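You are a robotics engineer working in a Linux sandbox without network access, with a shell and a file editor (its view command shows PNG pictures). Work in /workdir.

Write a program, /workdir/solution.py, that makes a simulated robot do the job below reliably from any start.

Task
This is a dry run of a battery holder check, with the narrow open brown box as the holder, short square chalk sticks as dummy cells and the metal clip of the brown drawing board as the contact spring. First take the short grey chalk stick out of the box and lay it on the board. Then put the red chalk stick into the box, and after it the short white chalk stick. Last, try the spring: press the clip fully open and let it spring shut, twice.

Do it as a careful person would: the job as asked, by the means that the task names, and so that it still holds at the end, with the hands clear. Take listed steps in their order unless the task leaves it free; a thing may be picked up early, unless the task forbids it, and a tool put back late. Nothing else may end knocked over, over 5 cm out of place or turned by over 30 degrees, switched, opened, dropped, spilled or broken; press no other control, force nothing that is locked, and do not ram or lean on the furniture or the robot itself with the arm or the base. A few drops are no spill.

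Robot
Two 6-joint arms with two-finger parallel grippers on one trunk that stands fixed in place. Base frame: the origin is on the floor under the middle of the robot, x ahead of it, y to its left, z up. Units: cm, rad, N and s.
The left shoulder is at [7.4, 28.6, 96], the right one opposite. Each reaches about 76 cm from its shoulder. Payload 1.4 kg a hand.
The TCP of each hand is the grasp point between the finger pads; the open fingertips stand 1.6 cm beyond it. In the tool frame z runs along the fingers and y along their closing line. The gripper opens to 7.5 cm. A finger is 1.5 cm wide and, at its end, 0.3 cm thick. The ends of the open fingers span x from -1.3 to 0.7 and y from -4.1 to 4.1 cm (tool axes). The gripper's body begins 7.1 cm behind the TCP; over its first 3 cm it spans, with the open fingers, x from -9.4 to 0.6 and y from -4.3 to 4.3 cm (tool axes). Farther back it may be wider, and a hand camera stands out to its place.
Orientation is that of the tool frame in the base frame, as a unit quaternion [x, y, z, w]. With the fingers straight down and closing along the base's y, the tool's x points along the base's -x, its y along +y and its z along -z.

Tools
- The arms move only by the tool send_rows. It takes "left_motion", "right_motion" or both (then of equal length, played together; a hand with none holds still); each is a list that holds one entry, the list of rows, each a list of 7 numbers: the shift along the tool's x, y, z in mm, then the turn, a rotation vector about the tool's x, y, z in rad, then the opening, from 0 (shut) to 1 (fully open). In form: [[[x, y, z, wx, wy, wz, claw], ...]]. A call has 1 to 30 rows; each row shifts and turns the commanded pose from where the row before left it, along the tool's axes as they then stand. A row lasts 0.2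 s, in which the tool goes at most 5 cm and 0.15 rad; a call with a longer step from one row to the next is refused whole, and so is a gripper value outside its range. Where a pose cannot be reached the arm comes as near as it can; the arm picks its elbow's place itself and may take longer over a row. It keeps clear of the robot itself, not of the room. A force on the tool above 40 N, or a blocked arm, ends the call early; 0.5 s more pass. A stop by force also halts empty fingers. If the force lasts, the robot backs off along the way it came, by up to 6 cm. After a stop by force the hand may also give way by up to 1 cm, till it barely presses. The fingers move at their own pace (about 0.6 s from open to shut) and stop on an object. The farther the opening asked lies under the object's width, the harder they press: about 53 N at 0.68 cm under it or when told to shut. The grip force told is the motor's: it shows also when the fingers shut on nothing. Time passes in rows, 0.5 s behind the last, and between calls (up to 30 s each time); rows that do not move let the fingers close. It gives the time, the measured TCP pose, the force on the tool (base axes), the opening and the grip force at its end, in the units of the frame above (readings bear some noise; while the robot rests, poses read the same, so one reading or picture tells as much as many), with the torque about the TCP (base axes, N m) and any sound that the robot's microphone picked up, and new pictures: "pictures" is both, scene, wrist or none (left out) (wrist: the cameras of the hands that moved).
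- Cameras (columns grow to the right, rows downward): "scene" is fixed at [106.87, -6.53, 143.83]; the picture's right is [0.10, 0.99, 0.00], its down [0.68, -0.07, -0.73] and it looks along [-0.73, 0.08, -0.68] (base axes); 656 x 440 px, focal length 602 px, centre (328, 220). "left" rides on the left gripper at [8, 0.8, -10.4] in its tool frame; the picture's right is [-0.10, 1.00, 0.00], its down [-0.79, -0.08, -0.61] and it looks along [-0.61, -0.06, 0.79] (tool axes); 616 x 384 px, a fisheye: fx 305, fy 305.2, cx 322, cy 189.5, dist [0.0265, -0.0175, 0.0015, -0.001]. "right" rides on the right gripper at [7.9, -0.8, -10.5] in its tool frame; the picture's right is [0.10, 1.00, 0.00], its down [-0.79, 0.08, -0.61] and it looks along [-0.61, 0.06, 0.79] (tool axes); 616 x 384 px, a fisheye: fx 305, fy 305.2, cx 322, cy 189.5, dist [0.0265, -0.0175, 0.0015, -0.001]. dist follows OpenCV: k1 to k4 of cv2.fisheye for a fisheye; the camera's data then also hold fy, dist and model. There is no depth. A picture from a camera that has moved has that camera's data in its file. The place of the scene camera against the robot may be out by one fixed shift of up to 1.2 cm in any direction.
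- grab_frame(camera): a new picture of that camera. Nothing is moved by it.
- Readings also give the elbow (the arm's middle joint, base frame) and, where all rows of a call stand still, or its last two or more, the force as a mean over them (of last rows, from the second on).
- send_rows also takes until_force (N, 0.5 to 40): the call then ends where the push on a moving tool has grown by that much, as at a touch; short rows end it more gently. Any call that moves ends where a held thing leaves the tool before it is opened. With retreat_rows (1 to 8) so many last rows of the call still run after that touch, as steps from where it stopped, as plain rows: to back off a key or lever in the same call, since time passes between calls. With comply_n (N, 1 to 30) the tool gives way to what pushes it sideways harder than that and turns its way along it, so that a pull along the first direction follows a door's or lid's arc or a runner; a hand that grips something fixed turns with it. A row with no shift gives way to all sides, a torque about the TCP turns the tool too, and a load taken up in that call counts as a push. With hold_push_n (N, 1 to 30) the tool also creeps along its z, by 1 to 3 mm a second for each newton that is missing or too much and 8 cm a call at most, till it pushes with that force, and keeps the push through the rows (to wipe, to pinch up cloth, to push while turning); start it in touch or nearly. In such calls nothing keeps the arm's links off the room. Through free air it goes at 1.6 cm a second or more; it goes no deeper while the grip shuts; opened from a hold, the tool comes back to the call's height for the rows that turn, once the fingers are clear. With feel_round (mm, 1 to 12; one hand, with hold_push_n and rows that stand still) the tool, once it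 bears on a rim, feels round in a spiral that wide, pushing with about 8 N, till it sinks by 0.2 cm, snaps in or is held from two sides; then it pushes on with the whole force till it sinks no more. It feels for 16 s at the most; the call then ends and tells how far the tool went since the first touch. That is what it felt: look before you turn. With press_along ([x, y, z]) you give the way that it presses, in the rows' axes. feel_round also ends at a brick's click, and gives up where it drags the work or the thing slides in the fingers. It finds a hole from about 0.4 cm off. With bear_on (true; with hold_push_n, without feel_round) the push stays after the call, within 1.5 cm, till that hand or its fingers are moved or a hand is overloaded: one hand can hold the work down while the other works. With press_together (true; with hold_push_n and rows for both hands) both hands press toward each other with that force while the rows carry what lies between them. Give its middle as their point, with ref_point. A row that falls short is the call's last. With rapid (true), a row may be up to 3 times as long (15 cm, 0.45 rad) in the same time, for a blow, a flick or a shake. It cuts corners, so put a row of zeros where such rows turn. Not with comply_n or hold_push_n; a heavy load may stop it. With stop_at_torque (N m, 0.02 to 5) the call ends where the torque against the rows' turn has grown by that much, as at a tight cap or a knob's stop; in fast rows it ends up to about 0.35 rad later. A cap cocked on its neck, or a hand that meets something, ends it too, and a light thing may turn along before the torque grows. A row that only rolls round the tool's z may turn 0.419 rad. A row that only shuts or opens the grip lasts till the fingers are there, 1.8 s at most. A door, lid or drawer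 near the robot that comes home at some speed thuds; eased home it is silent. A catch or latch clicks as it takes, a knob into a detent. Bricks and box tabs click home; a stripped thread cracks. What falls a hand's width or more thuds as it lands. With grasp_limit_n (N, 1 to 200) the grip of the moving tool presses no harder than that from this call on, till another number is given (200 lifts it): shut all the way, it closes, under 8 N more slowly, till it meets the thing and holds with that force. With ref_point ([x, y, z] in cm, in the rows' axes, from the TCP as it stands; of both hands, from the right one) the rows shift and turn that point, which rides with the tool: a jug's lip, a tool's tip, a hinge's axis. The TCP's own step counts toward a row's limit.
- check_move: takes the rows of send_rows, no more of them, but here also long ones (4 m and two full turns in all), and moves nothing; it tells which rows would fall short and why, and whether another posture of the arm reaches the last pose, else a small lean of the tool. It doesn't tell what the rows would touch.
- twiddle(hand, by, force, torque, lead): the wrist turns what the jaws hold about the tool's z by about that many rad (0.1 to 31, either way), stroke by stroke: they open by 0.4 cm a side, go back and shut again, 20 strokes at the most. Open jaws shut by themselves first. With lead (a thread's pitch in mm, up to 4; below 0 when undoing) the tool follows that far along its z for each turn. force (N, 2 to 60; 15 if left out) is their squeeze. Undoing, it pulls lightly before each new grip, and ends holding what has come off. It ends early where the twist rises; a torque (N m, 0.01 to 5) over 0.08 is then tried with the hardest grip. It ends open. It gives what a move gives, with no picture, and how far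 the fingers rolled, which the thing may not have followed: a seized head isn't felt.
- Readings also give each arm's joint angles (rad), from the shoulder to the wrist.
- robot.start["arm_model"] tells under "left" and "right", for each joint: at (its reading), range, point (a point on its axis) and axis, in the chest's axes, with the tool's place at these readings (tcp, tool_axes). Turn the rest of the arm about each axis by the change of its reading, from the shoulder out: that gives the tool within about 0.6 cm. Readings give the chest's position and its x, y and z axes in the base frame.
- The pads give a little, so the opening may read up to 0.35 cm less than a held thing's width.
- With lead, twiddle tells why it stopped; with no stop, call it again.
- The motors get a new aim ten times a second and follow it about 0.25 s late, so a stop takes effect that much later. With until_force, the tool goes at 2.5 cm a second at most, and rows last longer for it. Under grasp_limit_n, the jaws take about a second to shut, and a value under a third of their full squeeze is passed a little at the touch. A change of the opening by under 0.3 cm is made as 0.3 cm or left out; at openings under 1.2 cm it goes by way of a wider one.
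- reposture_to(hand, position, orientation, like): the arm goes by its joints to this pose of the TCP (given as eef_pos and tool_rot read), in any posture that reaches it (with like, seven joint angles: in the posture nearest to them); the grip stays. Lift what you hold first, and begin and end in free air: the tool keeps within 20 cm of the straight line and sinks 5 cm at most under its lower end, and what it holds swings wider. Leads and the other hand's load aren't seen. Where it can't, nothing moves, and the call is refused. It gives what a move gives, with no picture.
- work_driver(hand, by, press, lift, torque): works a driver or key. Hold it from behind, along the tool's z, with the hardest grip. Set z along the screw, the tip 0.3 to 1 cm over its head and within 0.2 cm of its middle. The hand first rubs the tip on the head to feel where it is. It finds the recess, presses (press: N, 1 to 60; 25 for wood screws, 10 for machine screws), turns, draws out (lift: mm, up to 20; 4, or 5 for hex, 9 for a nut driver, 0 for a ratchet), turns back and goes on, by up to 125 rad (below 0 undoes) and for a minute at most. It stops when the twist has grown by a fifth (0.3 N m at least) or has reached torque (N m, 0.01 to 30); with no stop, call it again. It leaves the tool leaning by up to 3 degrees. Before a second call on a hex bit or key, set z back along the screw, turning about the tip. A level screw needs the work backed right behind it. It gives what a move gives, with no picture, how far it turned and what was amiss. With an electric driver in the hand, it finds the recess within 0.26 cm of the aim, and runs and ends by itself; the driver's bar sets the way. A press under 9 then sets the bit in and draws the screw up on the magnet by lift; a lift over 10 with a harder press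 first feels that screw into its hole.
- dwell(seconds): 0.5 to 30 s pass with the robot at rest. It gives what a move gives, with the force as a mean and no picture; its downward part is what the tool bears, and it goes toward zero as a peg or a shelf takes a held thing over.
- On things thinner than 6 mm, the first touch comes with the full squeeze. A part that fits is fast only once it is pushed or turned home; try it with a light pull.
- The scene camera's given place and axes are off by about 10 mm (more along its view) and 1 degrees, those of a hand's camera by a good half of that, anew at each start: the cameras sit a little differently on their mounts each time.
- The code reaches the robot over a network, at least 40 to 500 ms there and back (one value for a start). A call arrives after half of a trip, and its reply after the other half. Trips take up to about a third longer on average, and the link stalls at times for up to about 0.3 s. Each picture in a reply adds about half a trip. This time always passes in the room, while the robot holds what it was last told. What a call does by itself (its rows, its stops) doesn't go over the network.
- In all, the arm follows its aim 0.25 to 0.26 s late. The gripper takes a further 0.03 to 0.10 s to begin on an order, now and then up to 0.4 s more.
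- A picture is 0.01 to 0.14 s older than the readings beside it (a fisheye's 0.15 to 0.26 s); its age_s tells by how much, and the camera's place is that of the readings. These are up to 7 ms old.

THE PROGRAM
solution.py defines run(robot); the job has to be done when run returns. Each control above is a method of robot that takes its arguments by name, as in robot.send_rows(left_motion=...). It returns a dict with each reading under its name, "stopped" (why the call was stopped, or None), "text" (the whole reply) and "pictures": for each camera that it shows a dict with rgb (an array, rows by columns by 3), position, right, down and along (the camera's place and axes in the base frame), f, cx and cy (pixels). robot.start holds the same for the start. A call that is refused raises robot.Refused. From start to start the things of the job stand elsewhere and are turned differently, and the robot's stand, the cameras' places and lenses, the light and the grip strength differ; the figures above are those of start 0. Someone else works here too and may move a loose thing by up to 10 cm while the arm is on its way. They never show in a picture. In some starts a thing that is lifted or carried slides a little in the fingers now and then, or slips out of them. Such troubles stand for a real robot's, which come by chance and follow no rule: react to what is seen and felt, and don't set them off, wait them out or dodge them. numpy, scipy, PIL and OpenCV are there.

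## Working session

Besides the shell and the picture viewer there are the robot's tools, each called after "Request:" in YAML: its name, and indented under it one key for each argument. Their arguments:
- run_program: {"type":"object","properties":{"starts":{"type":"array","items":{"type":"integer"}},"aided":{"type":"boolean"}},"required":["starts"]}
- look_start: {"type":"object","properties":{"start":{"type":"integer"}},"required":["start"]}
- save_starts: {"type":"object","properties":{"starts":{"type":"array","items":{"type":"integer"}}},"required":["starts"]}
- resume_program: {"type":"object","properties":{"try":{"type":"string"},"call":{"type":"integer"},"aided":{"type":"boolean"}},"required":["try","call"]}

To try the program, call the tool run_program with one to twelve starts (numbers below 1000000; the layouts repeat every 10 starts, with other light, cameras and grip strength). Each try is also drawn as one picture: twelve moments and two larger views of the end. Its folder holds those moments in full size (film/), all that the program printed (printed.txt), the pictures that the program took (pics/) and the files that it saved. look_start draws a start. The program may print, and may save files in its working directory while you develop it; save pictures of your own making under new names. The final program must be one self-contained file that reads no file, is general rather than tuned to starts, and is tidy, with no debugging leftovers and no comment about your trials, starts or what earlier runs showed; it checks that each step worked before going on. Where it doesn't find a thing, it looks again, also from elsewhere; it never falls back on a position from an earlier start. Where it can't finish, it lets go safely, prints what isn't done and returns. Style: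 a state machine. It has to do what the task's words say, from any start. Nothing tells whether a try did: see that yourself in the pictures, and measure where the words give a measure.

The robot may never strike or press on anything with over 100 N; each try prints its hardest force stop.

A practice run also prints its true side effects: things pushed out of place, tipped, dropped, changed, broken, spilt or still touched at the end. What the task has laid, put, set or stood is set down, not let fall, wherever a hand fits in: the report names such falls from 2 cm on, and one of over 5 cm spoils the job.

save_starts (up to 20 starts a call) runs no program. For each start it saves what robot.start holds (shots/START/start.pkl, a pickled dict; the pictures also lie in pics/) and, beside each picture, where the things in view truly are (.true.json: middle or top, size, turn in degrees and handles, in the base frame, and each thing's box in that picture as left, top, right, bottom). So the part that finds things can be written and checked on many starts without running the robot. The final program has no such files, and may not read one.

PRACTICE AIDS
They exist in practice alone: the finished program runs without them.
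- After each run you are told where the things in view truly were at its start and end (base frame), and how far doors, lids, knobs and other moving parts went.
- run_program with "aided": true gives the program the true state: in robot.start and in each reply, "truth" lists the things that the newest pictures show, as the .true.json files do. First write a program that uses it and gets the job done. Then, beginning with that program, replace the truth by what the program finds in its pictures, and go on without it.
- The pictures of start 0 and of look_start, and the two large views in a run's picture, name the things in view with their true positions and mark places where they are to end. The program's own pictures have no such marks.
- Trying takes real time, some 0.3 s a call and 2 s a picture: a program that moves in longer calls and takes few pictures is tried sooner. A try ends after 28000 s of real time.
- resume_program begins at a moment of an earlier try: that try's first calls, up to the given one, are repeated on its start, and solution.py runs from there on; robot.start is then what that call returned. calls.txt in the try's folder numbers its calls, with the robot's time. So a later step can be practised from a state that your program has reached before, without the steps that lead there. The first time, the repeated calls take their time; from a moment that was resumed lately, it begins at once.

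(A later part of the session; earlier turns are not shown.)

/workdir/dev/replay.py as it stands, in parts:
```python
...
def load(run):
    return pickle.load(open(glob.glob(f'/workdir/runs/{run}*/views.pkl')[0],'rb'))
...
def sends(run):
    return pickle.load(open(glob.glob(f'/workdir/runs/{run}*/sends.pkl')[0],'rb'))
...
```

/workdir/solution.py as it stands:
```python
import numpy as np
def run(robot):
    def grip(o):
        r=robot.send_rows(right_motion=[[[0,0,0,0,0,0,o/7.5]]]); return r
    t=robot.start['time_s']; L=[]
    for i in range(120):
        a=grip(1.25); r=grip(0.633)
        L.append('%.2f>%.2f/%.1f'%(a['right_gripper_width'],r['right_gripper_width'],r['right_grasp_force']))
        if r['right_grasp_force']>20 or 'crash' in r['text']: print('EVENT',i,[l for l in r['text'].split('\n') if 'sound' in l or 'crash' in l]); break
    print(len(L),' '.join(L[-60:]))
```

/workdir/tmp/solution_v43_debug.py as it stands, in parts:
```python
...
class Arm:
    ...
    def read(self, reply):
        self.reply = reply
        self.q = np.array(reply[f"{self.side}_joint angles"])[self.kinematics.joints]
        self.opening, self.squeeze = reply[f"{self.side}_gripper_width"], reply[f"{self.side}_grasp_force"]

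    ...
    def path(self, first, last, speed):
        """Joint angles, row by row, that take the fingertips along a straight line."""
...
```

```bash
cd /workdir; for n in 010 011 012 013 014 015 016 017 018 019 020 021 022 023 024 025 026 027 028 029; do r=runs/${n}_start0; echo "== $n $(wc -l < $r/solution.py) lines; $(grep -c grasp_limit $r/solution.py) limit; printed $(wc -c < $r/printed.txt)"; done; for n in 019 020 021 022 023 024 025 026 027 028; do r=runs/${n}_start0; if [ $(wc -l < $r/solution.py) -lt 60 ]; then echo "=== $n"; cat $r/solution.py | head -30; head -c 1500 $r/printed.txt; fi; done
```

```text
== 010 13 lines; 3 limit; printed 496
== 011 13 lines; 3 limit; printed 651
== 012 1275 lines; 1 limit; printed 645
== 013 8 lines; 1 limit; printed 254
== 014 10 lines; 1 limit; printed 197
== 015 13 lines; 1 limit; printed 58
== 016 14 lines; 2 limit; printed 1953
== 017 15 lines; 4 limit; printed 3610
== 018 12 lines; 2 limit; printed 166
== 019 10 lines; 1 limit; printed 2300
== 020 14 lines; 1 limit; printed 587
== 021 14 lines; 1 limit; printed 537
== 022 13 lines; 2 limit; printed 772
== 023 842 lines; 1 limit; printed 300
== 024 13 lines; 1 limit; printed 0
== 025 854 lines; 1 limit; printed 1213
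== 026 854 lines; 1 limit; printed 684
== 027 863 lines; 1 limit; printed 986
== 028 861 lines; 1 limit; printed 177
== 029 1298 lines; 0 limit; printed 203
=== 019
import numpy as np
def tr(r):
    return [{k:v for k,v in t.items() if k in('centre','yaw','tilt','size')} for t in r.get('truth',[]) if 'sanguine' in t['name']]
def run(robot):
    for sgn in (0,1,-1,1):
        t=robot.send_rows(right_motion=[[[0,0,0,0,0,0,0.38]]+[[0,7*sgn,0,0,0,0.08*sgn,0.38]]+[[0,0,0,0,0,0,0.38]]],grasp_limit_n=3,pictures='wrist')
        print(sgn,tr(t))
        for o in (2.0,1.5,1.1,0.8):
            r=robot.send_rows(right_motion=[[[0,0,0,0,0,0,o/7.5]]],pictures='wrist')
            print('  ',o,r['right_gripper_width'],r['right_grasp_force'],r['right_eef_pos'],tr(r))
0 [{'centre': [43.8, -15.2, 76.3], 'size': [6.5, 0.6, 0.6], 'yaw': -47.0, 'tilt': 0}]
   2.0 1.98 0.0 [43.73, -15.37, 77.6] [{'centre': [43.8, -15.2, 76.3], 'size': [6.5, 0.6, 0.6], 'yaw': -47.0, 'tilt': 0}]
   1.5 1.37 0.0 [43.73, -15.36, 77.6] [{'centre': [43.8, -15.2, 76.3], 'size': [6.5, 0.6, 0.6], 'yaw': -47.0, 'tilt': 0}]
   1.1 1.08 0.0 [43.73, -15.35, 77.59] [{'centre': [43.8, -15.2, 76.3], 'size': [6.5, 0.6, 0.6], 'yaw': -47.0, 'tilt': 0}]
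   0.8 0.83 0.0 [43.74, -15.35, 77.6] [{'centre': [43.7, -15.3, 76.3], 'size': [6.5, 0.6, 0.6], 'yaw': -47.0, 'tilt': 0}]
1 [{'centre': [43.7, -15.3, 76.3], 'size': [6.5, 0.6, 0.6], 'yaw': -47.0, 'tilt': 0}]
   2.0 1.94 0.1 [44.35, -14.85, 77.7] [{'centre': [43.8, -15.2, 76.3], 'size': [6.5, 0.6, 0.6], 'yaw': -48.0, 'tilt': 0}]
   1.5 1.37 0.1 [44.33, -14.87, 77.7] [{'centre': [44.0, -15.1, 76.3], 'size': [6.5, 0.6, 0.6], 'yaw': -50.0, 'tilt': 0}]
   1.1 1.37 0.0 [44.32, -14.94, 77.7] [{'centre': [44.2, -14.9, 76.3], 'size': [6.5, 0.6, 0.6], 'yaw': -51.0, 'tilt': 0}]
   0.8 0.65 0.1 [44.31, -14.91, 77.69] [{'centre': [44.2, -14.9, 76.3], 'size': [6.5, 0.6, 0.6], 'yaw': -51.0, 'tilt': 0}]
-1 [{'centre': [44.2, -14.9, 76.3], 'size': [6.5, 0.6, 0.6], 'yaw': -51.0, 'tilt': 0}]
   2.0 1.94 0.1 [43.83, -15.25, 77.6] [{'centre': [44.2, -14.9, 76.3], 'size': [6.5, 0.6, 0.6], 'yaw': -51.0, 'tilt': 0}]
   1.5 1.55 0.0 [43.8, -15.28, 77.6] [{'centre': [44.1, -15.0, 76.3], 'size': [6.5, 0.6, 0.6], 'yaw': -49.0, 'tilt': 0}]
   1.1 0.94 0.0 [43.=== 020
import numpy as np
def run(robot):
    rng=np.random.default_rng(1); sgn=1
    for ask in (0.68,0.64,0.6,0.56,0.52,0.48,0.44):
      out=[]
      for i in range(30):
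        o=1.2/7.5
        t=robot.send_rows(right_motion=[[[0,0,0,0,0,0,o]]+([[0,4*sgn,0,0,0,0.06*sgn,o]] if i%3==0 else [])],grasp_limit_n=200)
        if i%3==0: sgn=-sgn
        if t['stopped'] or 'crash' in t['text']: print(i,'in opening',t['stopped'])
        r=robot.send_rows(right_motion=[[[0,0,0,0,0,0,ask/7.5]]])
        out.append((r['right_gripper_width'],r['right_grasp_force']))
        if 'crash' in r['text']: print('BROKE',ask,i,r['stopped'],out); return
      a=np.array(out); print(ask,np.sort(a[:,0])[::-3],np.sort(a[:,1])[::-1][:14])
0.68 [0.76 0.76 0.72 0.72 0.68 0.68 0.68 0.65 0.65 0.65] [2.7 2.  1.9 1.8 1.3 1.3 0.7 0.6 0.5 0.5 0.2 0.1 0.1 0.1]
0.64 [0.72 0.72 0.68 0.68 0.68 0.65 0.65 0.65 0.65 0.65] [4.4 4.1 4.1 3.6 2.7 2.4 2.4 2.1 2.  0.7 0.5 0.4 0.1 0.1]
BROKE 0.6 25 None [(0.65, 3.5), (0.68, 0.1), (0.65, 5.5), (0.65, 0.1), (0.61, 6.7), (0.65, 0.3), (0.68, 0.0), (0.65, 2.4), (0.68, 0.0), (0.65, 4.4), (0.68, 0.9), (0.65, 4.9), (0.65, 0.0), (0.65, 5.8), (0.65, 0.1), (0.61, 6.6), (0.65, 0.3), (0.68, 0.0), (0.65, 1.9), (0.68, 0.0), (0.65, 3.9), (0.68, 0.0), (0.65, 4.6), (0.65, 0.1), (0.61, 6.8), (0.61, 0.1)]
=== 021
import numpy as np
def tr(r):
    return [t['centre'][:2] for t in r.get('truth',[]) if 'sanguine' in t['name']]
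def run(robot):
    o=4.0/7.5
    t=robot.send_rows(right_motion=[[[0,0,0,0,0,0,o]]+[[0,16,0,0,0,0,o]]+[[0,0,0,0,0,0,o]]],grasp_limit_n=200,pictures='wrist')
    print(t['right_eef_pos'],tr(t))
    for k in range(12):
      w=[]
      for i in range(10):
        t=robot.send_rows(right_motion=[[[0,0,0,0,0,0,3.4/7.5]]])
        r=robot.send_rows(right_motion=[[[0,0,0,0,0,0,2.8/7.5]]],**({'pictures':'wrist'} if i==9 else {}))
        w.append(r['right_gripper_width'])
      print(min(w),max(w),r['right_eef_pos'][:2],tr(r))
[44.98, -14.48, 77.77] [[43.8, -15.2]]
2.77 2.77 [45.0, -14.48] [[44.1, -14.9]]
2.77 2.77 [45.0, -14.47] [[44.1, -14.9]]
2.77 2.77 [45.0, -14.46] [[44.1, -14.9]]
2.77 2.77 [45.0, -14.46] [[44.1, -14.9]]
2.77 2.77 [45.0, -14.45] [[44.1, -14.9]]
2.77 2.77 [45.01, -14.44] [[44.1, -14.9]]
2.77 2.77 [45.01, -14.43] [[44.1, -14.9]]
2.77 2.77 [45.01, -14.43] [[44.1, -14.9]]
2.77 2.77 [45.01, -14.41] [[44.1, -14.9]]
2.77 2.77 [45.02, -14.4] [[44.1, -14.9]]
2.77 2.77 [45.03, -14.43] [[44.1, -14.9]]
2.77 2.77 [45.01, -14.41] [[44.1, -14.9]]
=== 022
import numpy as np, cv2
def col(r):
    p=r['pictures']['right']['rgb'].astype(np.float32)+6
    m=np.clip((np.log(p[...,0]/p[...,1])-0.5)/0.18,0,1)*(p[...,1]<0.5*190)*(p[...,0]>45)
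    m=m[150:165,150:500]; return round(150+float((m.sum(0)*np.arange(350)).sum()/max(m.sum(),1)),1), round(float(m.sum()/15),1)
def run(robot):
    o=7/7.5
    t=robot.send_rows(right_motion=[[[0,0,0,0,0,0,o]]+[[0,28,0,0,0,0,o]]+[[0,0,0,0,0,0,o]]*8],grasp_limit_n=200,pictures='wrist')
    print(t['right_eef_pos'],col(t))
    for tgt,step,lim in ((5.6,0.6,7),(5.2,0.6,7),(4.8,0.32,200),(4.4,0.32,200),(4.0,0.6,200),(3.6,0.6,200),(3.2,2,200),(2.8,2,200),(2.4,1,7),(2.0,1,7),(1.6,1,3),(1.2,1,3),(0.9,0.5,3)):
        t=robot.send_rows(right_motion=[[[0,0,0,0,0,0,(tgt+step)/7.5]]],grasp_limit_n=lim)
        r=robot.send_rows(right_motion=[[[0,0,0,0,0,0,tgt/7.5]]*3],pictures='wrist')
        print(tgt,step,lim,t['right_gripper_width'],r['right_gripper_width'],r['right_eef_pos'],col(r))
[45.8, -13.69, 77.85] (269.3, 14.8)
5.6 0.6 7 6.34 5.72 [45.77, -13.56, 77.81] (267.5, 14.5)
5.2 0.6 7 5.72 5.33 [45.76, -13.56, 77.77] (272.9, 14.8)
4.8 0.32 200 5.0 4.72 [45.74, -13.57, 77.78] (278.9, 14.4)
4.4 0.32 200 4.72 4.43 [45.75, -13.56, 77.78] (280.5, 14.3)
4.0 0.6 200 4.43 4.03 [45.79, -13.61, 77.8] (286.8, 14.4)
3.6 0.6 200 4.03 3.64 [45.78, -13.58, 77.8] (290.6, 14.0)
3.2 2 200 5.22 3.2 [45.78, -13.58, 77.8] (295.0, 13.6)
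2.8 2 200 4.82 2.81 [45.77, -13.58, 77.8] (298.3, 13.5)
2.4 1 7 3.42 2.52 [45.77, -13.59, 77.79] (301.9, 13.8)
2.0 1 7 3.02 2.02 [45.76, -13.58, 77.79] (308.9, 13.2)
1.6 1 3 2.63 1.66 [45.76, -13.57, 77.79] (311.5, 13.3)
1.2 1 3 2.23 1.22 [45.77, -13.59, 77.79] (316.7, 13.2)
0.9 0.5 3 1.22 0.86 [45.77, -13.6, 77.79] (321.2, 13.9)
=== 024
import numpy as np, cv2
def col(r):
    p=r['pictures']['right']['rgb'].astype(np.float32)+6
    m=np.clip((np.log(p[...,0]/p[...,1])-0.5)/0.18,0,1)*(p[...,1]<0.5*190)*(p[...,0]>45)
    m=m[150:165,280:370]; return round(280+float((m.sum(0)*np.arange(90)).sum()/max(m.sum(),1)),1)
def run(robot):
    o=1.9/7.5; out=[]
    for i in range(96):
        sgn=1 if (i//12)%2 else -1
        t=robot.send_rows(right_motion=[[[0,0,0,0,0,0,o],[0,3*sgn,0,0,0,0,o]]],grasp_limit_n=200)
        r=robot.send_rows(right_motion=[[[0,0,0.02*(i%2),0,0,0,1.3/7.5]]],pictures='wrist')
        out.append((sgn,i%2,round(r['time_s']-t['time_s'],1),t['right_gripper_width'],r['right_gripper_width'],col(r)))
    np.save('w.npy',np.array(out))
```

```bash
cd /workdir; for n in 010 011 013 014 015 016 017 018; do r=runs/${n}_start0; echo "=== $n"; cat $r/solution.py | head -16; head -c 2000 $r/printed.txt; done
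```

```text
=== 010
def run(robot):
    out=[]
    for lim in (7,)*14+(7.9,)*14:
        t=robot.send_rows(right_motion=[[[0,0,0,0,0,0,0.38]]*2],grasp_limit_n=lim)
        r=robot.send_rows(right_motion=[[[0,0,0,0,0,0,0]]*2],grasp_limit_n=lim)
        out.append((lim,r['right_gripper_width'],r['right_grasp_force']))
        if r['right_gripper_width']<0.2: break
    print(out); out=[]
    for lim in (12,20,25,30,33,36,40,45,50,200):
        r=robot.send_rows(right_motion=[[[0,0,0,0,0,0,0]]*4],grasp_limit_n=lim)
        out.append((lim,r['right_gripper_width'],r['right_grasp_force']))
        if r['right_gripper_width']<0.2: break
    print(out)
[(7, 0.61, 8.6), (7, 0.61, 8.2), (7, 0.61, 9.5), (7, 0.61, 10.9), (7, 0.61, 8.3), (7, 0.61, 8.1), (7, 0.61, 7.9), (7, 0.61, 8.0), (7, 0.61, 9.7), (7, 0.61, 7.6), (7, 0.61, 8.1), (7, 0.61, 8.0), (7, 0.61, 7.7), (7, 0.61, 9.3), (7.9, 0.61, 7.7), (7.9, 0.61, 7.7), (7.9, 0.61, 8.8), (7.9, 0.61, 7.6), (7.9, 0.61, 9.8), (7.9, 0.61, 10.3), (7.9, 0.61, 7.6), (7.9, 0.61, 7.7), (7.9, 0.61, 7.9), (7.9, 0.61, 7.8), (7.9, 0.61, 8.5), (7.9, 0.61, 8.1), (7.9, 0.61, 7.9), (7.9, 0.61, 6.4)]
[(12, 0.0, 8.2)]
=== 011
def run(robot):
    out=[]
    for lim in (7,7):
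        t=robot.send_rows(right_motion=[[[0,0,0,0,0,0,0.38]]*2],grasp_limit_n=lim)
        r=robot.send_rows(right_motion=[[[0,0,0,0,0,0,0]]*2],grasp_limit_n=lim)
        out.append((lim,r['right_gripper_width'],r['right_grasp_force'],r['right_force'],r['right_eef_pos']))
        if r['right_gripper_width']<0.2: break
    print(out); out=[]
    for lim in (7,7,8,9,10,11,12,13,14,16,18,20,25,30,33,36,40,45,50,200):
        r=robot.send_rows(right_motion=[[[0,0,0,0,0,0,0]]*4],grasp_limit_n=lim)
        out.append((lim,r['time_s'],r['right_gripper_width'],r['right_grasp_force']))
        if r['right_gripper_width']<0.2: print(r['stopped']); break
    print(out)
[(7, 0.61, 8.6, [0.1, -0.4, 8.5], [43.62, -15.36, 77.51]), (7, 0.61, 8.2, [2.0, 1.3, -0.3], [43.72, -15.36, 77.59])]
stopped in row 2 (right hand): the held thing left the tool; the commanded pose is now the measured one
[(7, 85.9, 0.61, 8.0), (7, 87.5, 0.61, 8.0), (8, 89.1, 0.61, 8.3), (9, 90.7, 0.61, 7.6), (10, 92.3, 0.61, 8.4), (11, 94.0, 0.61, 8.3), (12, 95.6, 0.61, 8.2), (13, 97.2, 0.61, 10.0), (14, 98.8, 0.61, 10.8), (16, 100.5, 0.58, 14.8), (18, 102.2, 0.58, 15.7), (20, 103.8, 0.58, 20.6), (25, 105.4, 0.58, 26.3), (30, 107.0, 0.58, 25.8), (33, 108.6, 0.58, 31.2), (36, 110.2, 0.58, 31.5), (40, 111.8, 0.58, 31.4), (45, 112.8, 0.0, 40.4)]
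=== 013
def run(robot):
    s=robot.start
    print(s['time_s'],s['right_gripper_width'],s['right_force'],s['right_eef_pos'])
    for o in (0.45,0.45,0.4,0.4,0.35,0.35,0.3,0.3,0.25,0.25,0.2,0.2):
        r=robot.send_rows(right_motion=[[[0,0,0,0,0,0,o/7.5]]*4],grasp_limit_n=200)
        t=robot.send_rows(right_motion=[[[0,0,0,0,0,0,0.38]]*2])
        print(o,round(r['time_s'],1),r['right_gripper_width'],r['right_grasp_force'],r['stopped'],t['right_gripper_width'],'crash' in r['text'])
        if 'crash' in r['text']: break
74.6 2.88 [-3.8, -0.6, 0.8] [43.66, -15.29, 77.59]
0.45 76.4 0.61 12.6 None 2.81 False
0.45 79.6 0.61 11.1 None 2.81 False
0.4 82.4 0.4 0.0 stopped in row 3 (right hand): the held thing left the tool; the commanded pose is now the measured one 2.81 True
=== 014
import numpy as np
def run(robot):
    out=[]; sgn=1
    for i in range(120):
        r=robot.send_rows(right_motion=[[[0,0,0,0,0,0,0.45/7.5]]*2],grasp_limit_n=7)
        out.append((r['right_gripper_width'],r['right_grasp_force']))
        if 'crash' in r['text'] or r['right_gripper_width']<0.5: print('BROKE',i,r['stopped']); break
        t=robot.send_rows(right_motion=[[[0,0,0,0,0,0,0.38]]*2+[[0,7*sgn,0,0,0,0.1*sgn,0.38]]+[[0,0,0,0,0,0,0.38]]]); sgn=-sgn
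        if t['stopped']: print(i,t['stopped'])
    a=np.array(out); print(len(a),np.unique(a[:,0],return_counts=True),np.percentile(a[:,1],[0,10,50,90,100]),r['right_eef_pos'],r['right_force'])
BROKE 0 stopped in row 2 (right hand): the held thing left the tool; the commanded pose is now the measured one
1 (array([0.4]), array([1])) [0. 0. 0. 0. 0.] [43.71, -15.38, 77.62] [0.9, 1.0, 0.0]
=== 015
import numpy as np
def run(robot):
    sgn=1
    for last in (0.53,0.5,0.47,0.44,0.41,0.38,0.35,0.3,0.25,0.2):
        out=[]
        for i in range(14):
            rows=[[0,0,0,0,0,0,(last+0.31*k)/7.5] for k in (4,3,2,1,1,0,0)]
            r=robot.send_rows(right_motion=[rows],grasp_limit_n=200)
            out.append((r['right_gripper_width'],r['right_grasp_force']))
            if 'crash' in r['text']: print('BROKE',last,i,r['stopped'],out); return
            t=robot.send_rows(right_motion=[[[0,0,0,0,0,0,0.38]]*2+[[0,7*sgn,0,0,0,0.1*sgn,0.38]]+[[0,0,0,0,0,0,0.38]]]); sgn=-sgn
            if t['stopped']: print(i,t['stopped'])
        a=np.array(out); print(last,np.unique(a[:,0],return_counts=True),np.percentile(a[:,1],[0,10,50,90,100]),r['right_eef_pos'],r['right_force'],r['time_s'])
BROKE 0.53 2 None [(0.65, 5.7), (0.61, 8.7), (0.61, 0.0)]
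=== 016
import numpy as np
def run(robot):
    r=robot.send_rows(right_motion=[[[0,0,-20,0,0,0,0.38]]*2])
    r=robot.check_move(right_motion=[[[0,0,0,0,0,0,0]]]); print(list(r.keys()), r['text'][:300])
    r=robot.grab_frame(camera='scene'); print(list(r.keys()))
    for lim in (200,18,9,7,4,2,1):
      for a,b in ((1,0),(0.38,0),(0.38,0.06)):
        t=robot.send_rows(right_motion=[[[0,0,0,0,0,0,a]]*4],grasp_limit_n=lim)
        r=robot.send_rows(right_motion=[[[0,0,0.5,0,0,0,b]]],grasp_limit_n=lim)
        out=[(round(r['time_s']-t['time_s'],2),r['right_gripper_width'],r['right_grasp_force'])]
        for i in range(3):
            r=robot.send_rows(left_motion=[[[0,0,0.1*(-1)**i,0,0,0,1]]])
            out.append((round(r['time_s']-t['time_s'],2),r['right_gripper_width'],r['right_grasp_force']))
        print(lim,t['right_gripper_width'],b*7.5,out)
['stopped', 'text', 'every row is in reach', 'pictures'] every row is in reach
['stopped', 'text', 'taken', 'pictures']
200 7.49 0.0 [(1.4, 0.0, 36.7), (2.4, 0.0, 36.6), (3.4, 0.0, 36.2), (4.4, 0.0, 36.7)]
200 2.81 0.0 [(1.2, 0.0, 40.6), (2.2, 0.0, 40.7), (3.2, 0.0, 41.4), (4.2, 0.0, 40.8)]
200 2.81 0.44999999999999996 [(1.2, 0.4, 0.1), (2.3, 0.4, 0.2), (3.3, 0.4, 0.0), (4.4, 0.4, 0.1)]
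18 7.49 0.0 [(5.6, 0.0, 0.1), (6.6, 0.0, 0.0), (7.6, 0.0, 0.0), (8.6, 0.0, 0.2)]
18 2.81 0.0 [(2.3, 0.0, 30.6), (3.3, 0.0, 30.3), (4.3, 0.0, 30.7), (5.3, 0.0, 31.1)]
18 2.81 0.44999999999999996 [(2.2, 0.4, 0.1), (3.2, 0.4, 0.0), (4.2, 0.4, 0.0), (5.2, 0.4, 0.0)]
9 7.49 0.0 [(5.4, 0.0, 41.3), (6.4, 0.0, 40.8), (7.4, 0.0, 41.2), (8.5, 0.0, 40.5)]
9 2.81 0.0 [(2.4, 0.0, 0.0), (3.5, 0.0, 0.1), (4.6, 0.0, 0.0), (5.6, 0.0, 0.1)]
9 2.81 0.44999999999999996 [(2.7, 0.4, 0.1), (3.7, 0.4, 0.1), (4.7, 0.4, 0.0), (5.8, 0.4, 0.1)]
7 7.49 0.0 [(5.4, 0.0, 0.0), (6.4, 0.0, 0.0), (7.4, 0.0, 0.1), (8.4, 0.0, 0.1)]
7 2.81 0.0 [(2.5, 0.04, 0.1), (3.5, 0.04, 0.1), (4.5, 0.04, 0.1), (5.5, 0.04, 0.0)]
7 2.84 0.44999999999999996 [(3.0, 0.36, 0.0), (4.1, 0.36, 0.0), (5.1, 0.36, 0.1), (6.1, 0.36, 0.0)]
4 7.45 0.0 [(5.7, 0.0, 18.9), (6.7, 0.0, 18.4), (7.7, 0.0, 18.6), (8.7, 0.0, 18.8)]
4 2.81 0.0 [(2.4, 0.0, 0.1), (3.5, 0.0, 0.2), (4.5, 0.0, 0.1), (5.5, 0.0, 0.1)]
4 2.81 0.44999999999999996 [(2.7, 0.4, 0.0), (3.8, 0.4, 0.0), (4.8, 0.4, 0.1), (5.8, 0.4, 0.1)]
2 7.49 0.0 [(5.6, 0.0, 0.1), (6.6, 0.0, 0.1), (7.7, 0.0, 0.0), (8.7, 0.0, 0.1)]
2 2.81 0.0 [(2.4, 0.0, 0.1), (3.4, 0.0, 0.1), (4.5, 0.0, 0.0), (5.5, 0.0, 0.1)]
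2 2.81 0.44999999999999996 [(2.7, 0.4, 0.1), (3.8, 0.4, 0.0), (4.8, 0.4, 0.0), (5.8, 0.4, 0.1)]
1 7.45 0.0 [(5.7, 0.0, 18.1), (6.7, 0.0, 17.3), (7.7, 0.0, 17.8), (8.8, 0.0, 17.6)]
1 2.81 0.0 [(2.4, 0.0, 0.1), (3.4, 0.0, 0.1), (4.4, 0.0, 0.0), (5.4, 0.0, 0.1)]
1 2.81 0.44999999999999996 [(2.4, 0.4, 0.2), (3.4, 0.4, 0.1), (4.4, 0.4, 0.0), (5.4, 0.4, 0.1)]
=== 017
import numpy as np
def run(robot):
    r=robot.send_rows(right_motion=[[[0,0,-20,0,0,0,0.38]]*2],grasp_limit_n=200)
    def seq(name,calls,**kw):
        global T
        t=robot.send_rows(right_motion=[[[0,0,0,0,0,0,0.38]]*2],**kw); out=[]
        for c in calls:
            r=robot.send_rows(right_motion=[[[0,0,0,0,0,0,o/7.5] for o in (c if isinstance(c,tuple) else (c,))]])
            out.append((c,round(r['time_s']-t['time_s'],1),r['right_gripper_width'],r['right_grasp_force'])); t=r
        print(name,out)
    for lim in (200,7):
        for k in range(3): seq('a',[(1.77,1.46,1.15,0.84,0.84,0.53,0.53),0.53,0.53],grasp_limit_n=lim)
        for k in range(2): seq('b',[1.5,1.2,0.9,0.85,0.8,0.75,0.7,0.65,0.6,0.55,0.5,0.45,0.4],grasp_limit_n=lim)
        for k in range(2): seq('c',[0.9,0.55,0.9,0.55,0.9,0.5,0.9,0.5,0.7,0.35],grasp_limit_n=lim)
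    print(r['text'])
a [((1.77, 1.46, 1.15, 0.84, 0.84, 0.53, 0.53), 2.8, 0.54, 0.1), (0.53, 1.0, 0.54, 0.0), (0.53, 1.0, 0.54, 0.0)]
a [((1.77, 1.46, 1.15, 0.84, 0.84, 0.53, 0.53), 2.8, 0.47, 0.1), (0.53, 1.0, 0.47, 0.0), (0.53, 1.0, 0.47, 0.1)]
a [((1.77, 1.46, 1.15, 0.84, 0.84, 0.53, 0.53), 2.4, 0.54, 0.1), (0.53, 1.0, 0.54, 0.1), (0.53, 1.0, 0.54, 0.1)]
b [(1.5, 1.2, 1.55, 0.0), (1.2, 1.5, 1.22, 0.1), (0.9, 1.5, 0.9, 0.1), (0.85, 1.0, 0.9, 0.0), (0.8, 1.0, 0.9, 0.1), (0.75, 1.0, 0.9, 0.1), (0.7, 1.2, 0.72, 0.1), (0.65, 1.0, 0.72, 0.1), (0.6, 1.0, 0.72, 0.0), (0.55, 1.0, 0.72, 0.0), (0.5, 1.5, 0.43, 0.2), (0.45, 1.0, 0.43, 0.0), (0.4, 1.0, 0.43, 0.0)]
b [(1.5, 1.2, 1.55, 0.1), (1.2, 1.5, 1.22, 0.1), (0.9, 1.5, 0.86, 0.0), (0.85, 1.2, 0.86, 0.1), (0.8, 1.0, 0.86, 0.0), (0.75, 1.0, 0.86, 0.1), (0.7, 1.4, 0.76, 0.1), (0.65, 1.0, 0.76, 0.0), (0.6, 1.0, 0.76, 0.1), (0.55, 1.6, 0.5, 0.0), (0.5, 1.0, 0.5, 0.0), (0.45, 1.0, 0.5, 0.1), (0.4, 1.0, 0.5, 0.0)]
c [(0.9, 1.2, 0.86, 0.0), (0.55, 1.6, 0.5, 0.0), (0.9, 1.3, 0.97, 0.2), (0.55, 1.2, 0.5, 0.1), (0.9, 1.5, 0.83, 0.0), (0.5, 1.5, 0.43, 0.0), (0.9, 1.1, 0.86, 0.0), (0.5, 1.5, 0.5, 0.1), (0.7, 1.5, 0.61, 0.1), (0.35, 1.6, 0.43, 0.0)]
c [(0.9, 1.5, 0.86, 0.1), (0.55, 1.4, 0.5, 0.0), (0.9, 1.3, 0.97, 0.0), (0.55, 1.2, 0.58, 0.1), (0.9, 1.0, 0.94, 0.0), (0.5, 1.4, 0.43, 0.0), (0.9, 1.2, 0.9, 0.1), (0.5, 1.6, 0.58, 0.1), (0.7, 1.0, 0.58, 0.1), (0.35, 1.6, 0.32, 0.1)]
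a [((1.77, 1.46, 1.15, 0.84, 0.84, 0.53, 0.53), 2.8, 0.47, 0.0), (0.53, 1.0, 0.47, 0.0), (0.53, 1.0, 0.47, 0.1)]
a [((1.77, 1.46, 1.15, 0.84, 0.84, 0.53, 0.53), 2.9, 0.58, 0.0), (0.53, 1.0, 0.58, 0.0), (0.53, 1.0, 0.58, 0.1)]
a [((1.77, 1.46, 1.15, 0.84, 0.84, 0.53, 0.53), 3.3, 0.5, 0.2), (0.53, 1.1, 0.5, 0.0), (0.53, 1.0, 0.5, 0.1)]
b [(1.5, 1.6, 1.51, 0.1), (1.2, 1.5, 1.22, 0.1), (0.9, 1.5, 0.83, 0.1), (0.85, 1.3, 0.83, 0.1), (0.8, 1.0, 0.83, 0.0), (0.75, 1.0, 0.83, 0.1), (0.7, 1.0, 0.83, 0.1), (0.65, 1.1, 0.83, 0.0), (0.6, 1.5, 0.58, 0.0), (0.55, 1.1, 0.58, 0.0), (0.5, 1.0, 0.58=== 018
import numpy as np
def run(robot):
    rng=np.random.default_rng(1); sgn=1; out=[]
    for i in range(150):
        o=rng.uniform(1.3,2.4)/7.5
        t=robot.send_rows(right_motion=[[[0,0,0,0,0,0,o]]+[[0,5*sgn,0,0,0,0.08*sgn,o]]+[[0,0,0,0,0,0,o]]],grasp_limit_n=3); sgn=-sgn
        if t['stopped'] or 'crash' in t['text']: print(i,'in opening',t['stopped'])
        r=robot.send_rows(right_motion=[[[0,0,0,0,0,0,0]]],grasp_limit_n=3)
        out.append((t['right_gripper_width'],round(r['time_s']-t['time_s'],1),r['right_gripper_width'],r['right_grasp_force']))
        if 'crash' in r['text'] or r['right_gripper_width']<0.3: print('BROKE',i,r['stopped']); break
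    print(out[-12:])
    a=np.array(out); print(len(a),np.unique(a[:,2],return_counts=True),np.percentile(a[:,3],[0,10,50,90,100]),r['right_eef_pos'],r['right_force'])
BROKE 1 None
[(1.69, 1.6, 0.65, 3.7), (2.34, 2.2, 0.0, 3.8)]
2 (array([0.  , 0.65]), array([1, 1])) [3.7  3.71 3.75 3.79 3.8 ] [43.73, -15.32, 77.6] [3.0, 1.1, -0.4]
```

```bash
cd /workdir; cat dev/replay.py; cat > dev/p3.py <<'E'
exec(open('/workdir/dev/replay.py').read())
import os,re
for run in sorted(glob.glob('runs/04[2-4]*')+glob.glob('runs/03[78]*')):
    if not os.path.exists(run+'/sends.pkl'): continue
    S=pickle.load(open(run+'/sends.pkl','rb')); prev=None; groups=[]; cur=None
    for s in S:
        if s.get('state')!='grasp': prev=None; cur=None; continue
        if prev is not None and prev['w']>1.0 and s['w']<0.95:
            if cur is None: cur=[]; groups.append(cur)
            cur.append((s['w'],s['sq']))
        prev=s
    print(run[5:],' | '.join('%d:%.2f/%.1f'%(len(g),g[-1][0],g[-1][1]) for g in groups))
E
python dev/p3.py
```

```text
import pickle,sys,glob,numpy as np,cv2
src=''.join(open(f'/workdir/src/{n}.py').read()+'\n\n' for n in ('a_geometry','b_views','c_things','d_arm','e_bench'))
exec(src)
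DEBUG=lambda *a:None
np.set_printoptions(precision=2,suppress=True,linewidth=220)
KINDS={k.name:k for k in (GREY,RED,WHITE,BOX,BOARD)}
def show(t): return '%s %.2f %.2f y%.0f s%.2f v%.2f'%(t.kind.name[:4],t.foot[0],t.foot[1],np.degrees(t.yaw),t.score,t.seen)
class FS:
    pass
START=pickle.load(open('/workdir/shots/0/start.pkl','rb'))
KIN={s:Kinematics(START,s) for s in ('left','right')}
def load(run):
    return pickle.load(open(glob.glob(f'/workdir/runs/{run}*/views.pkl')[0],'rb'))
def mk(d):
    v=View(d['pic'],d['side'],d['q'],d['opening']); v.place,v.axes,v.tcp,v.tool=d['place'],d['axes'],d['tcp'],d['tool']; v.mask_hand()
    S=FS(); S.table_z=d['table_z']; S.kinematics=KIN
    b=Bench(S); b.things={KINDS[n]:Thing(KINDS[n],f,y,s) for n,(f,y,s) in d['things'].items()}
    return v,b
def sends(run):
    return pickle.load(open(glob.glob(f'/workdir/runs/{run}*/sends.pkl')[0],'rb'))
import json
from PIL import Image
NM={'willow charcoal box':BOX,'grey pastel stick':GREY,'sanguine pastel stick':RED,'white pastel stick':WHITE}
def scene_pic(run,i=1):
    f=sorted(glob.glob(f'/workdir/runs/{run}*/pics/*_scene.png'))[i]; d=json.load(open(f[:-3]+'json')); d['rgb']=np.array(Image.open(f).convert('RGB'))
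    if 'f' not in d: print(d.keys())
    return d
037_start20 5:0.63/4.6 | 1:0.65/2.3 | 2:0.65/2.4
037_start21 3:0.63/4.7 | 1:0.63/2.6 | 3:0.63/2.6
037_start22 4:0.62/4.6 | 1:0.64/2.8 | 3:0.62/3.2
037_start23 1:0.62/3.7 | 3:0.65/2.3 | 4:0.65/2.9
037_start24 2:0.62/3.9 | 4:0.65/2.9 | 6:0.65/3.5
037_start28 2:0.61/3.6 | 2:0.65/3.1 | 4:0.65/2.6
038_start30 2:0.64/3.3 | 2:0.64/2.5 | 2:0.64/2.4
038_start31 5:0.63/2.7 | 1:0.63/1.8 | 7:0.63/2.6 | 2:0.69/3.6
038_start32 5:0.60/4.6 | 1:0.65/1.9 | 1:0.65/1.9
038_start33 
038_start45 1:0.64/2.5 | 2:0.64/4.2 | 1:0.64/4.6
038_start46 4:0.62/4.1 | 2:0.62/4.2 | 3:0.64/2.5
038_start47 4:0.65/1.8 | 3:0.65/2.6 | 2:0.65/4.7
038_start59 1:0.62/4.0 | 3:0.64/1.8 | 2:0.62/3.0
042_start106 3:0.65/3.4 | 2:0.65/3.5 | 5:0.65/4.8
042_start114 2:0.64/2.5 | 3:0.64/2.0 | 3:0.64/3.3
042_start116 3:0.64/3.5 | 1:0.64/4.9 | 3:0.64/3.3
042_start117 3:0.63/2.2 | 3:0.63/2.9 | 1:0.63/2.6
042_start120 1:0.63/2.6 | 2:0.64/2.4 | 3:0.64/2.9
042_start128 3:0.63/2.3 | 1:0.63/1.9 | 3:0.63/3.0
042_start132 1:0.65/2.6 | 6:0.65/3.8 | 2:0.65/2.8
042_start142 4:0.64/1.9 | 3:0.64/4.0 | 2:0.62/4.6
042_start143 1:0.62/3.6 | 2:0.62/3.5 | 3:0.62/3.9 | 1:0.68/6.4 | 2:0.62/2.8 | 1:0.65/5.0
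042_start154 3:0.62/3.6 | 3:0.64/2.6 | 3:0.64/3.1
042_start31 5:0.63/3.2 | 3:0.63/3.3 | 5:0.63/2.4
042_start33 3:0.62/1.9 | 3:0.62/2.7 | 5:0.65/3.1
043_start143 1:0.62/3.8 | 2:0.62/3.0 | 3:0.65/3.1
043_start200 1:0.63/2.5 | 2:0.63/2.6 | 4:0.63/1.9
043_start201 1:0.65/2.9 | 2:0.64/2.7 | 3:0.64/2.8
043_start202 1:0.62/1.9 | 4:0.64/3.3 | 1:0.62/4.2
043_start203 1:0.62/4.1 | 1:0.62/2.5 | 3:0.62/3.6
043_start204 3:0.64/3.7 | 3:0.64/2.7 | 3:0.64/2.7
043_start205 4:0.64/3.4 | 4:0.64/2.5 | 5:0.64/4.9
043_start206 5:0.61/3.1 | 1:0.65/2.1 | 2:0.65/3.5
043_start207 6:0.61/3.5 | 3:0.65/3.3 | 4:0.65/2.5
043_start208 2:0.62/3.3 | 3:0.62/4.0 | 4:0.62/4.8
043_start209 2:0.62/3.3 | 2:0.65/3.6 | 1:0.65/2.9
043_start213 2:0.62/3.5 | 2:0.62/2.5 | 3:0.62/3.6
044_start220 6:0.63/2.4 | 1:0.63/2.5 | 1:0.65/3.1 | 1:0.78/2.1 | 1:0.77/8.9 | 1:0.77/5.8 | 1:0.75/9.3 | 1:0.77/5.7 | 1:0.77/8.8 | 1:0.77/10.1 | 1:0.77/5.7 | 1:0.77/7.4 | 1:0.77/11.4
044_start221 5:0.58/45.7 | 4:0.58/0.1 | 1:0.58/0.0 | 8:0.58/0.1 | 2:0.58/0.0 | 2:0.58/0.0 | 6:0.54/0.0 | 1:0.58/0.1 | 10:0.54/0.7 | 4:0.58/0.2 | 7:0.58/0.0
044_start222 2:0.61/3.4 | 3:0.65/2.7 | 3:0.65/2.1 | 2:0.65/3.5
044_start223 5:0.63/2.0 | 4:0.63/2.3 | 2:0.63/4.0
044_start224 4:0.62/2.3 | 6:0.62/3.0 | 3:0.64/2.3 | 1:0.64/2.6 | 2:0.64/3.1 | 1:0.64/2.1
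044_start225 3:0.63/3.7
044_start227 2:0.62/2.9 | 1:0.65/2.1 | 3:0.65/3.5 | 2:0.65/3.0
044_start228 4:0.62/3.3 | 3:0.62/2.9 | 1:0.62/3.3 | 3:0.62/3.7 | 2:0.55/0.1 | 2:0.55/0.0 | 6:0.55/0.0 | 4:0.55/0.1 | 7:0.55/0.1 | 5:0.55/0.1 | 5:0.55/0.1 | 4:0.55/0.0 | 4:0.55/0.1 | 4:0.55/0.1
```

```bash
cd /workdir; python -c "
import numpy as np
np.set_printoptions(linewidth=200,suppress=True,precision=2)
w=np.load('runs/024_start0/w.npy'); print(w[:,3]); print(w[:,4]); print(w[:,2])
"; python - <<'E'
exec(open('/workdir/dev/replay.py').read())
for run,lo,hi in (('044_start221',30,50),):
    for s in sends(run):
        if lo<s['t']<hi: print('%.1f'%s['t'],s['state'],s['w'],s['sq'],s['tip'],s['F'],s['stopped'],[l for l in s['text'].split('\n') if 'heard' in l])
S=sends('044_start228'); i=[k for k,s in enumerate(S) if 'crash' in s['text']]; print(i)
for s in S[i[0]-7:i[0]+3]: print('%.1f'%s['t'],s['state'],s['w'],s['sq'],s['tip'],s['F'],s['stopped'],[l for l in s['text'].split('\n') if 'heard' in l])
print(S[i[0]]['text'])
E
```

```text
[1.87 1.87 1.87 1.87 1.84 1.84 1.84 1.94 1.94 1.91 1.91 1.87 1.87 1.87 1.87 1.87 1.87 1.87 1.87 1.87 1.87 1.87 1.87 1.87 1.87 1.87 1.87 1.87 1.87 1.84 1.94 1.94 1.91 1.91 1.91 1.87 1.87 1.87 1.87
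 1.87 1.87 1.87 1.87 1.87 1.87 1.87 1.87 1.87 1.87 1.87 1.87 1.87 1.84 1.84 1.94 1.91 1.91 1.91 1.91 1.91 1.91 1.91 1.91 1.91 1.91 1.91 1.91 1.91 1.91 1.91 1.91 1.91 1.91 1.91 1.87 1.87 1.87 1.87
 1.84 1.94 1.94 1.91 1.91 1.91 1.91 1.91 1.91 1.91 1.91 1.91 1.91 1.91 1.91 1.91 1.91 1.91]
[1.3  1.26 1.26 1.26 1.22 1.26 1.33 1.33 1.33 1.3  1.3  1.3  1.3  1.3  1.3  1.3  1.3  1.3  1.3  1.3  1.3  1.3  1.3  1.3  1.3  1.3  1.3  1.26 1.26 1.33 1.33 1.33 1.33 1.3  1.3  1.3  1.3  1.26 1.26
 1.26 1.26 1.26 1.26 1.26 1.26 1.26 1.26 1.26 1.26 1.26 1.26 1.26 1.26 1.33 1.33 1.33 1.33 1.3  1.3  1.3  1.3  1.3  1.3  1.3  1.3  1.3  1.3  1.3  1.3  1.3  1.3  1.3  1.3  1.3  1.3  1.3  1.26 1.26
 1.33 1.37 1.33 1.33 1.33 1.3  1.3  1.3  1.3  1.3  1.3  1.3  1.3  1.3  1.3  1.3  1.3  1.3 ]
[1.2 1.2 1.  1.  1.  1.  1.2 1.2 1.  1.2 1.2 1.2 1.  1.4 1.  1.2 1.2 1.2 1.3 1.5 1.3 1.4 1.3 1.2 1.1 1.3 1.2 1.3 1.2 1.2 1.2 1.2 1.2 1.2 1.3 1.2 1.2 1.3 1.1 1.3 1.  1.3 1.2 1.2 1.2 1.3 1.2 1.2 1.
 1.2 1.2 1.2 1.2 1.3 1.1 1.  1.2 1.2 1.  1.2 1.2 1.2 1.2 1.1 1.2 1.3 1.1 1.3 1.  1.2 1.2 1.5 1.  1.2 1.2 1.2 1.1 1.3 1.  1.  1.2 1.1 1.2 1.2 1.2 1.1 1.2 1.  1.2 1.1 1.2 1.2 1.2 1.1 1.2 1. ]
31.9 grasp 2.77 0.1 [ 58.48 -14.26   0.53] [-3.2, -0.5, 2.3] None []
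33.1 grasp 2.75 0.1 [ 58.44 -14.33   0.49] [-8.6, -2.1, 3.3] None []
33.8 grasp 2.77 0.0 [ 58.54 -14.26   0.58] [0.5, -0.2, -0.4] None []
34.9 grasp 1.28 0.1 [ 58.57 -14.29   0.54] [2.5, 0.9, -0.2] None []
35.8 grasp 0.73 0.0 [ 58.48 -14.32   0.41] [3.6, 1.4, 0.5] None []
36.6 grasp 1.22 0.0 [ 58.58 -14.25   0.52] [5.9, 1.0, 0.5] None []
37.5 grasp 0.66 0.0 [ 58.48 -14.28   0.55] [0.3, -0.3, 0.4] None []
38.3 grasp 1.26 0.2 [ 58.52 -14.27   0.52] [2.7, 1.8, 0.1] None []
39.2 grasp 0.71 0.0 [ 58.48 -14.32   0.41] [1.7, -0.9, -0.1] None []
40.0 grasp 1.22 0.1 [ 58.53 -14.24   0.49] [2.8, 0.1, -0.2] None []
41.0 grasp 0.65 0.6 [ 58.5  -14.37   0.58] [1.0, -0.1, 0.4] None []
41.9 grasp 1.26 0.0 [ 58.45 -14.32   0.57] [-1.2, -0.6, 1.0] None []
42.7 grasp 0.58 45.7 [ 58.51 -14.39   0.63] [0.4, 0.6, 0.7] None []
44.4 lift 0.59 0.0 [ 58.47 -14.32   3.66] [9.5, 2.3, -0.9] None ['heard: crash']
45.2 lift 0.59 0.1 [ 58.47 -14.32   3.66] [9.4, 2.6, -1.1] None []
46.7 recover 1.29 0.1 [ 58.23 -14.63   3.84] [-3.3, -0.6, -1.4] None []
48.1 recover 1.29 0.1 [ 58.33 -14.6    6.98] [5.6, 1.5, -0.5] None []
49.6 find_stick 7.5 0.0 [ 55.72 -15.28   7.35] [-10.0, -3.1, -1.7] None []
[107]
179.1 find_stick 7.49 0.1 [52.16 -8.29  6.74] [-5.9, -2.7, 0.7] None []
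183.2 align_with_stick 1.44 0.1 [53.32 -8.94  4.06] [-7.0, -3.2, 0.6] None []
184.1 align_with_stick 1.44 0.2 [53.41 -9.01  4.07] [-1.6, -0.4, 1.2] None []
187.1 grasp 1.44 0.1 [53.15 -8.86  0.39] [-2.5, -2.1, 2.9] None []
188.4 grasp 1.44 0.1 [53.08 -8.85  0.28] [1.9, 1.2, 6.4] None []
189.3 grasp 1.44 0.2 [53.23 -8.88  0.4 ] [-4.1, -1.9, 1.3] None []
190.7 grasp 1.13 0.0 [53.16 -8.88  0.34] [2.1, 0.5, 0.8] None []
192.1 grasp 0.66 0.0 [53.16 -8.88  0.34] [0.6, -0.1, -0.2] None ['heard: crash']
193.2 grasp 1.29 0.0 [53.15 -8.87  0.34] [2.0, 0.8, 0.8] None []
194.3 grasp 0.55 0.1 [53.15 -8.87  0.34] [1.9, 0.8, 0.9] None []
time_s: 192.1
left_eef_pos: [24.83, 40.07, 98.64]
left_tool_rot: [0.0, 1.0, 0.002, 0.004]
left_force: [0.0, 0.6, 0.4]
left_mean force: [0.6, 0.06, 0.19]
left_wrist_torque: [-0.03, 0.01, 0.01]
left_gripper_width: 7.49
left_grasp_force: 0.1
left_joint angles: [-0.408, -0.08, 0.0, 1.874, 1.337, 1.571, -0.408]
left_elbow: [5.89, 29.99, 122.31]
right_eef_pos: [52.74, -9.13, 77.51]
right_tool_rot: [-0.581, 0.807, 0.043, 0.096]
right_force: [0.6, -0.1, -0.2]
right_mean force: [0.44, 0.08, 0.83]
right_wrist_torque: [-0.01, 0.02, 0.01]
right_gripper_width: 0.66
right_grasp_force: 0.0
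right_joint angles: [0.442, 1.1, 0.0, 0.953, 0.916, 1.45, -0.796]
right_elbow: [29.1, -19.12, 108.0]
right joints allow a turn about the tool's z of: [2.967, -1.222]
chest position: [0.01, 0.0, 96.0]
chest axes: [[1.0, 0.0, 0.0], [0.0, 1.0, 0.0], [0.0, 0.0, 1.0]]
heard: crash
```

```bash
cd /workdir; cat > solution.py <<'E'
import numpy as np
def run(robot):
    def grip(o,n=1,**k):
        r=robot.send_rows(right_motion=[[[0,0,0,0,0,0,o/7.5]]*n],**k); return r
    for name,a,b,n,lim in (('A',1.25,0.64,1,200),('B',1.6,0.64,1,200),('C',2.8,0.64,1,200),('D',0.96,0.64,1,200),('E',1.25,0.64,3,200),('F',1.25,0.64,1,3),('G',2.0,0.64,1,3)):
        L=[];M=[];T=[]
        for i in range(26):
            p=grip(a,n,grasp_limit_n=lim); r=grip(b,n)
            L.append(round(100*(p['right_gripper_width']-a))); M.append(round(100*(r['right_gripper_width']-b))); T.append(round(10*(r['time_s']-p['time_s'])))
        print(name,a,b,n,lim); 
        for X in (L,M,T): print(' '.join('%3d'%x for x in X))
E
```

```text
(no output)
```

Request:
run_program:
  starts: [221]

```text
start 221: the program ran to its end; ended at 403 s after 364 calls; force stops 0; side effects: none; picture: runs/046_start221/film.png
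truly, at the start (base frame, cm): grey pastel stick middle [58.0, -14.0, 76.5], turned 0.0 degrees; drawing board top [44.5, 14.1, 76.4], turned -178.0 degrees; sanguine pastel stick middle [40.9, -14.7, 76.3], turned 22.0 degrees; willow box top [58.0, -14.0, 76.1], turned -90.0 degrees; white pastel stick middle [51.6, -15.3, 76.3], turned 142.0 degrees; drawing board clip middle [45.1, -1.3, 77.4], turned to -0.0 degrees (shut 0.0, open 32.0); willow charcoal box middle [58.0, -14.0, 76.9], turned -90.0 degrees; drawing board middle [44.5, 12.9, 76.9], turned -178.0 degrees; soft charcoal pencil middle [71.7, -27.5, 76.3], turned -170.0 degrees; medium charcoal pencil middle [75.0, -28.6, 76.3], turned -168.0 degrees
truly, at the end (base frame, cm): grey pastel stick middle [58.0, -14.0, 76.5], turned 0.0 degrees; drawing board top [44.5, 14.1, 76.4], turned -178.0 degrees; sanguine pastel stick middle [40.9, -14.7, 76.3], turned 22.0 degrees; willow box top [58.0, -14.0, 76.1], turned -90.0 degrees; white pastel stick middle [51.6, -15.3, 76.3], turned 142.0 degrees; drawing board clip middle [45.1, -1.3, 77.4], turned to -0.0 degrees (shut 0.0, open 32.0); willow charcoal box middle [58.0, -14.0, 76.9], turned -90.0 degrees; drawing board middle [44.5, 12.9, 76.9], turned -178.0 degrees; soft charcoal pencil middle [71.7, -27.5, 76.3], turned -170.0 degrees; medium charcoal pencil middle [75.0, -28.6, 76.3], turned -168.0 degrees
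truly, parts that move: drawing board clip turns from 0 (shut) to 32 (open) degrees: -0 at the start, -0 to -0 on the way, -0 at the end
A 1.25 0.64 1 200
  3  -3   3  -1   3   1   4   3   3  -1   3   1  -4  -3  -1   3   1  -4  -3   1   4   3   1  -3   1  -4
  9   2  11   2 -10   6  -6  -6 -10   4 -10   7  -3   1   4  -8   7  -3   1   6  -6  -8   9   1   6  -3
  7   9   9   9  10   7   9   9   9  10   8   9   9   9   8  10  10   8  10  11   9   9   9  10  10  10
B 1.6 0.64 1 200
  2   2   2   3  -2  -4   2   3   0  -4  -5   0   0   0  -4  -5   0   0   0  -2  -5   2   2   2   3  -2
 -3  -3   1   4  -8   7   1   6  -6 -10   6  -5  -5  -6 -10   6  -5  -5  -6 -10   7  -3  -3   1   4  -6
 10   8   9   9   9  14  10  14  10   7   9   9   9   9  10  10   8   8   9   7   9   9   9  10  10  10
C 2.8 0.64 1 200
 -3   4  -1  -5   1   1   2   4  -1  -1  -5   2   4  -3   4  -1  -1  -5   1   1   2  -5   1   2   4  -1
-10   4 -10   7  -3  -3   1   6  -6  -8   7   1   2 -10   6  -6 -10   7  -3  -1   2   7  -3   1   6  -6
 10   9   9   9   9  10  10  10  10  10  10   9   9   9   9  10  10  10  10  10   9  10  10  10  10  10
D 0.96 0.64 1 200
 -1  -1   6   6  -9  -1   1  -8  -9   6   6   3  -2  -2  -2  -4  -9  -8  -8  -8  -8   4   1   6  -1   4
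  4   7   7  -1   9   6 -10  -1   7  -3  -5  -6   2   2   2   1 -10 -10 -10 -10   7   6  -3  -6  -3   7
  9  12  13  14  13  13  11  12  13  10  12  11  12  13  13  10  12  13  13  10  14  12  13  13  13  12
E 1.25 0.64 3 200
 -4  -3  -3   1  -3   1   4   3   1  -3   1  -4  -4  -3  -1   3   3  -3   3  -3   3  -3   3  -1   3   1
 -3  -1   2   7   1   6  -6  -8   9   1   7  -3  -3   1   4  -6   9   2   9   2   9   2 -10   4  -8   7
 13  13  12  12  14  11  13  17  13  13  12  12  14  12  11  13  13  15  13  14  14  12  14  14  13  14
F 1.25 0.64 1 3
 -3  -3  -3  -3  -3  -3  -3   4   4   4   4   4  -4   4   4   4   4  -4   3   4   4  -4  -4   1   3   1
  9  -3   9  -1  -3  -3  -5  -5   6  -5  -5  -3   6   6  -5  -5  -3   4  -5  -5  -3   7   1  -6  -8 -10
 15  15  15  14  14  14  15  13  14  14  15  15  13  14  14  15  13  13  14  15  15  15  14  14  15  15
G 2.0 0.64 1 3
  4  -1   1   4  -3  -3   4  -1   2  -3  -1  -1   4   1   1   1   2  -3   6   1   1   2   1   4  -4   1
  6   7   1  -6  -6 -10   6   7   4  -5   6 -10  -5  -5  -3  -1   2 -10 -15  -3  -1   7   1  -8   6  -6
 14  18  19  21  19  13  15  18  19  14  19  19  18  20  19  14  16  18  15  15  19  19  19  21  18  18
```

```bash
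cd /workdir; cat > solution.py <<'E'
import numpy as np
def run(robot):
    rng=np.random.default_rng(0)
    def grip(o,n=1,**k):
        return robot.send_rows(right_motion=[[[0,0,0,0,0,0,o/7.5]]*n],**k)
    for ask in (0.72,0.70,0.68,0.67,0.66,0.65,0.64,0.63,0.62,0.61,0.60):
        L=[]
        for i in range(25):
            p=grip(rng.uniform(1.25,1.35)); r=grip(ask)
            if r['right_grasp_force']>20 or 'crash' in r['text']:
                print(ask,'EVENT',i,p['right_gripper_width'],r['right_gripper_width'],r['right_grasp_force'],sorted(L)[::-1][:8]); return
            L.append((r['right_grasp_force'],r['right_gripper_width'],p['right_gripper_width']))
        print(ask,' '.join('%.1f/%.2f/%.2f'%x for x in sorted(L)[::-1][:8]),r['right_eef_pos'])
E
sed -n 100,112p runs/044_start228/calls.txt
```

```text
100 171.9 s send_rows
101 173.7 s send_rows
102 175.2 s send_rows
103 178.2 s send_rows
104 179.1 s send_rows
105 183.2 s send_rows
106 184.1 s send_rows
107 187.1 s send_rows
108 188.4 s send_rows
109 189.3 s send_rows
110 190.7 s send_rows
111 192.1 s send_rows
112 193.2 s send_rows
```

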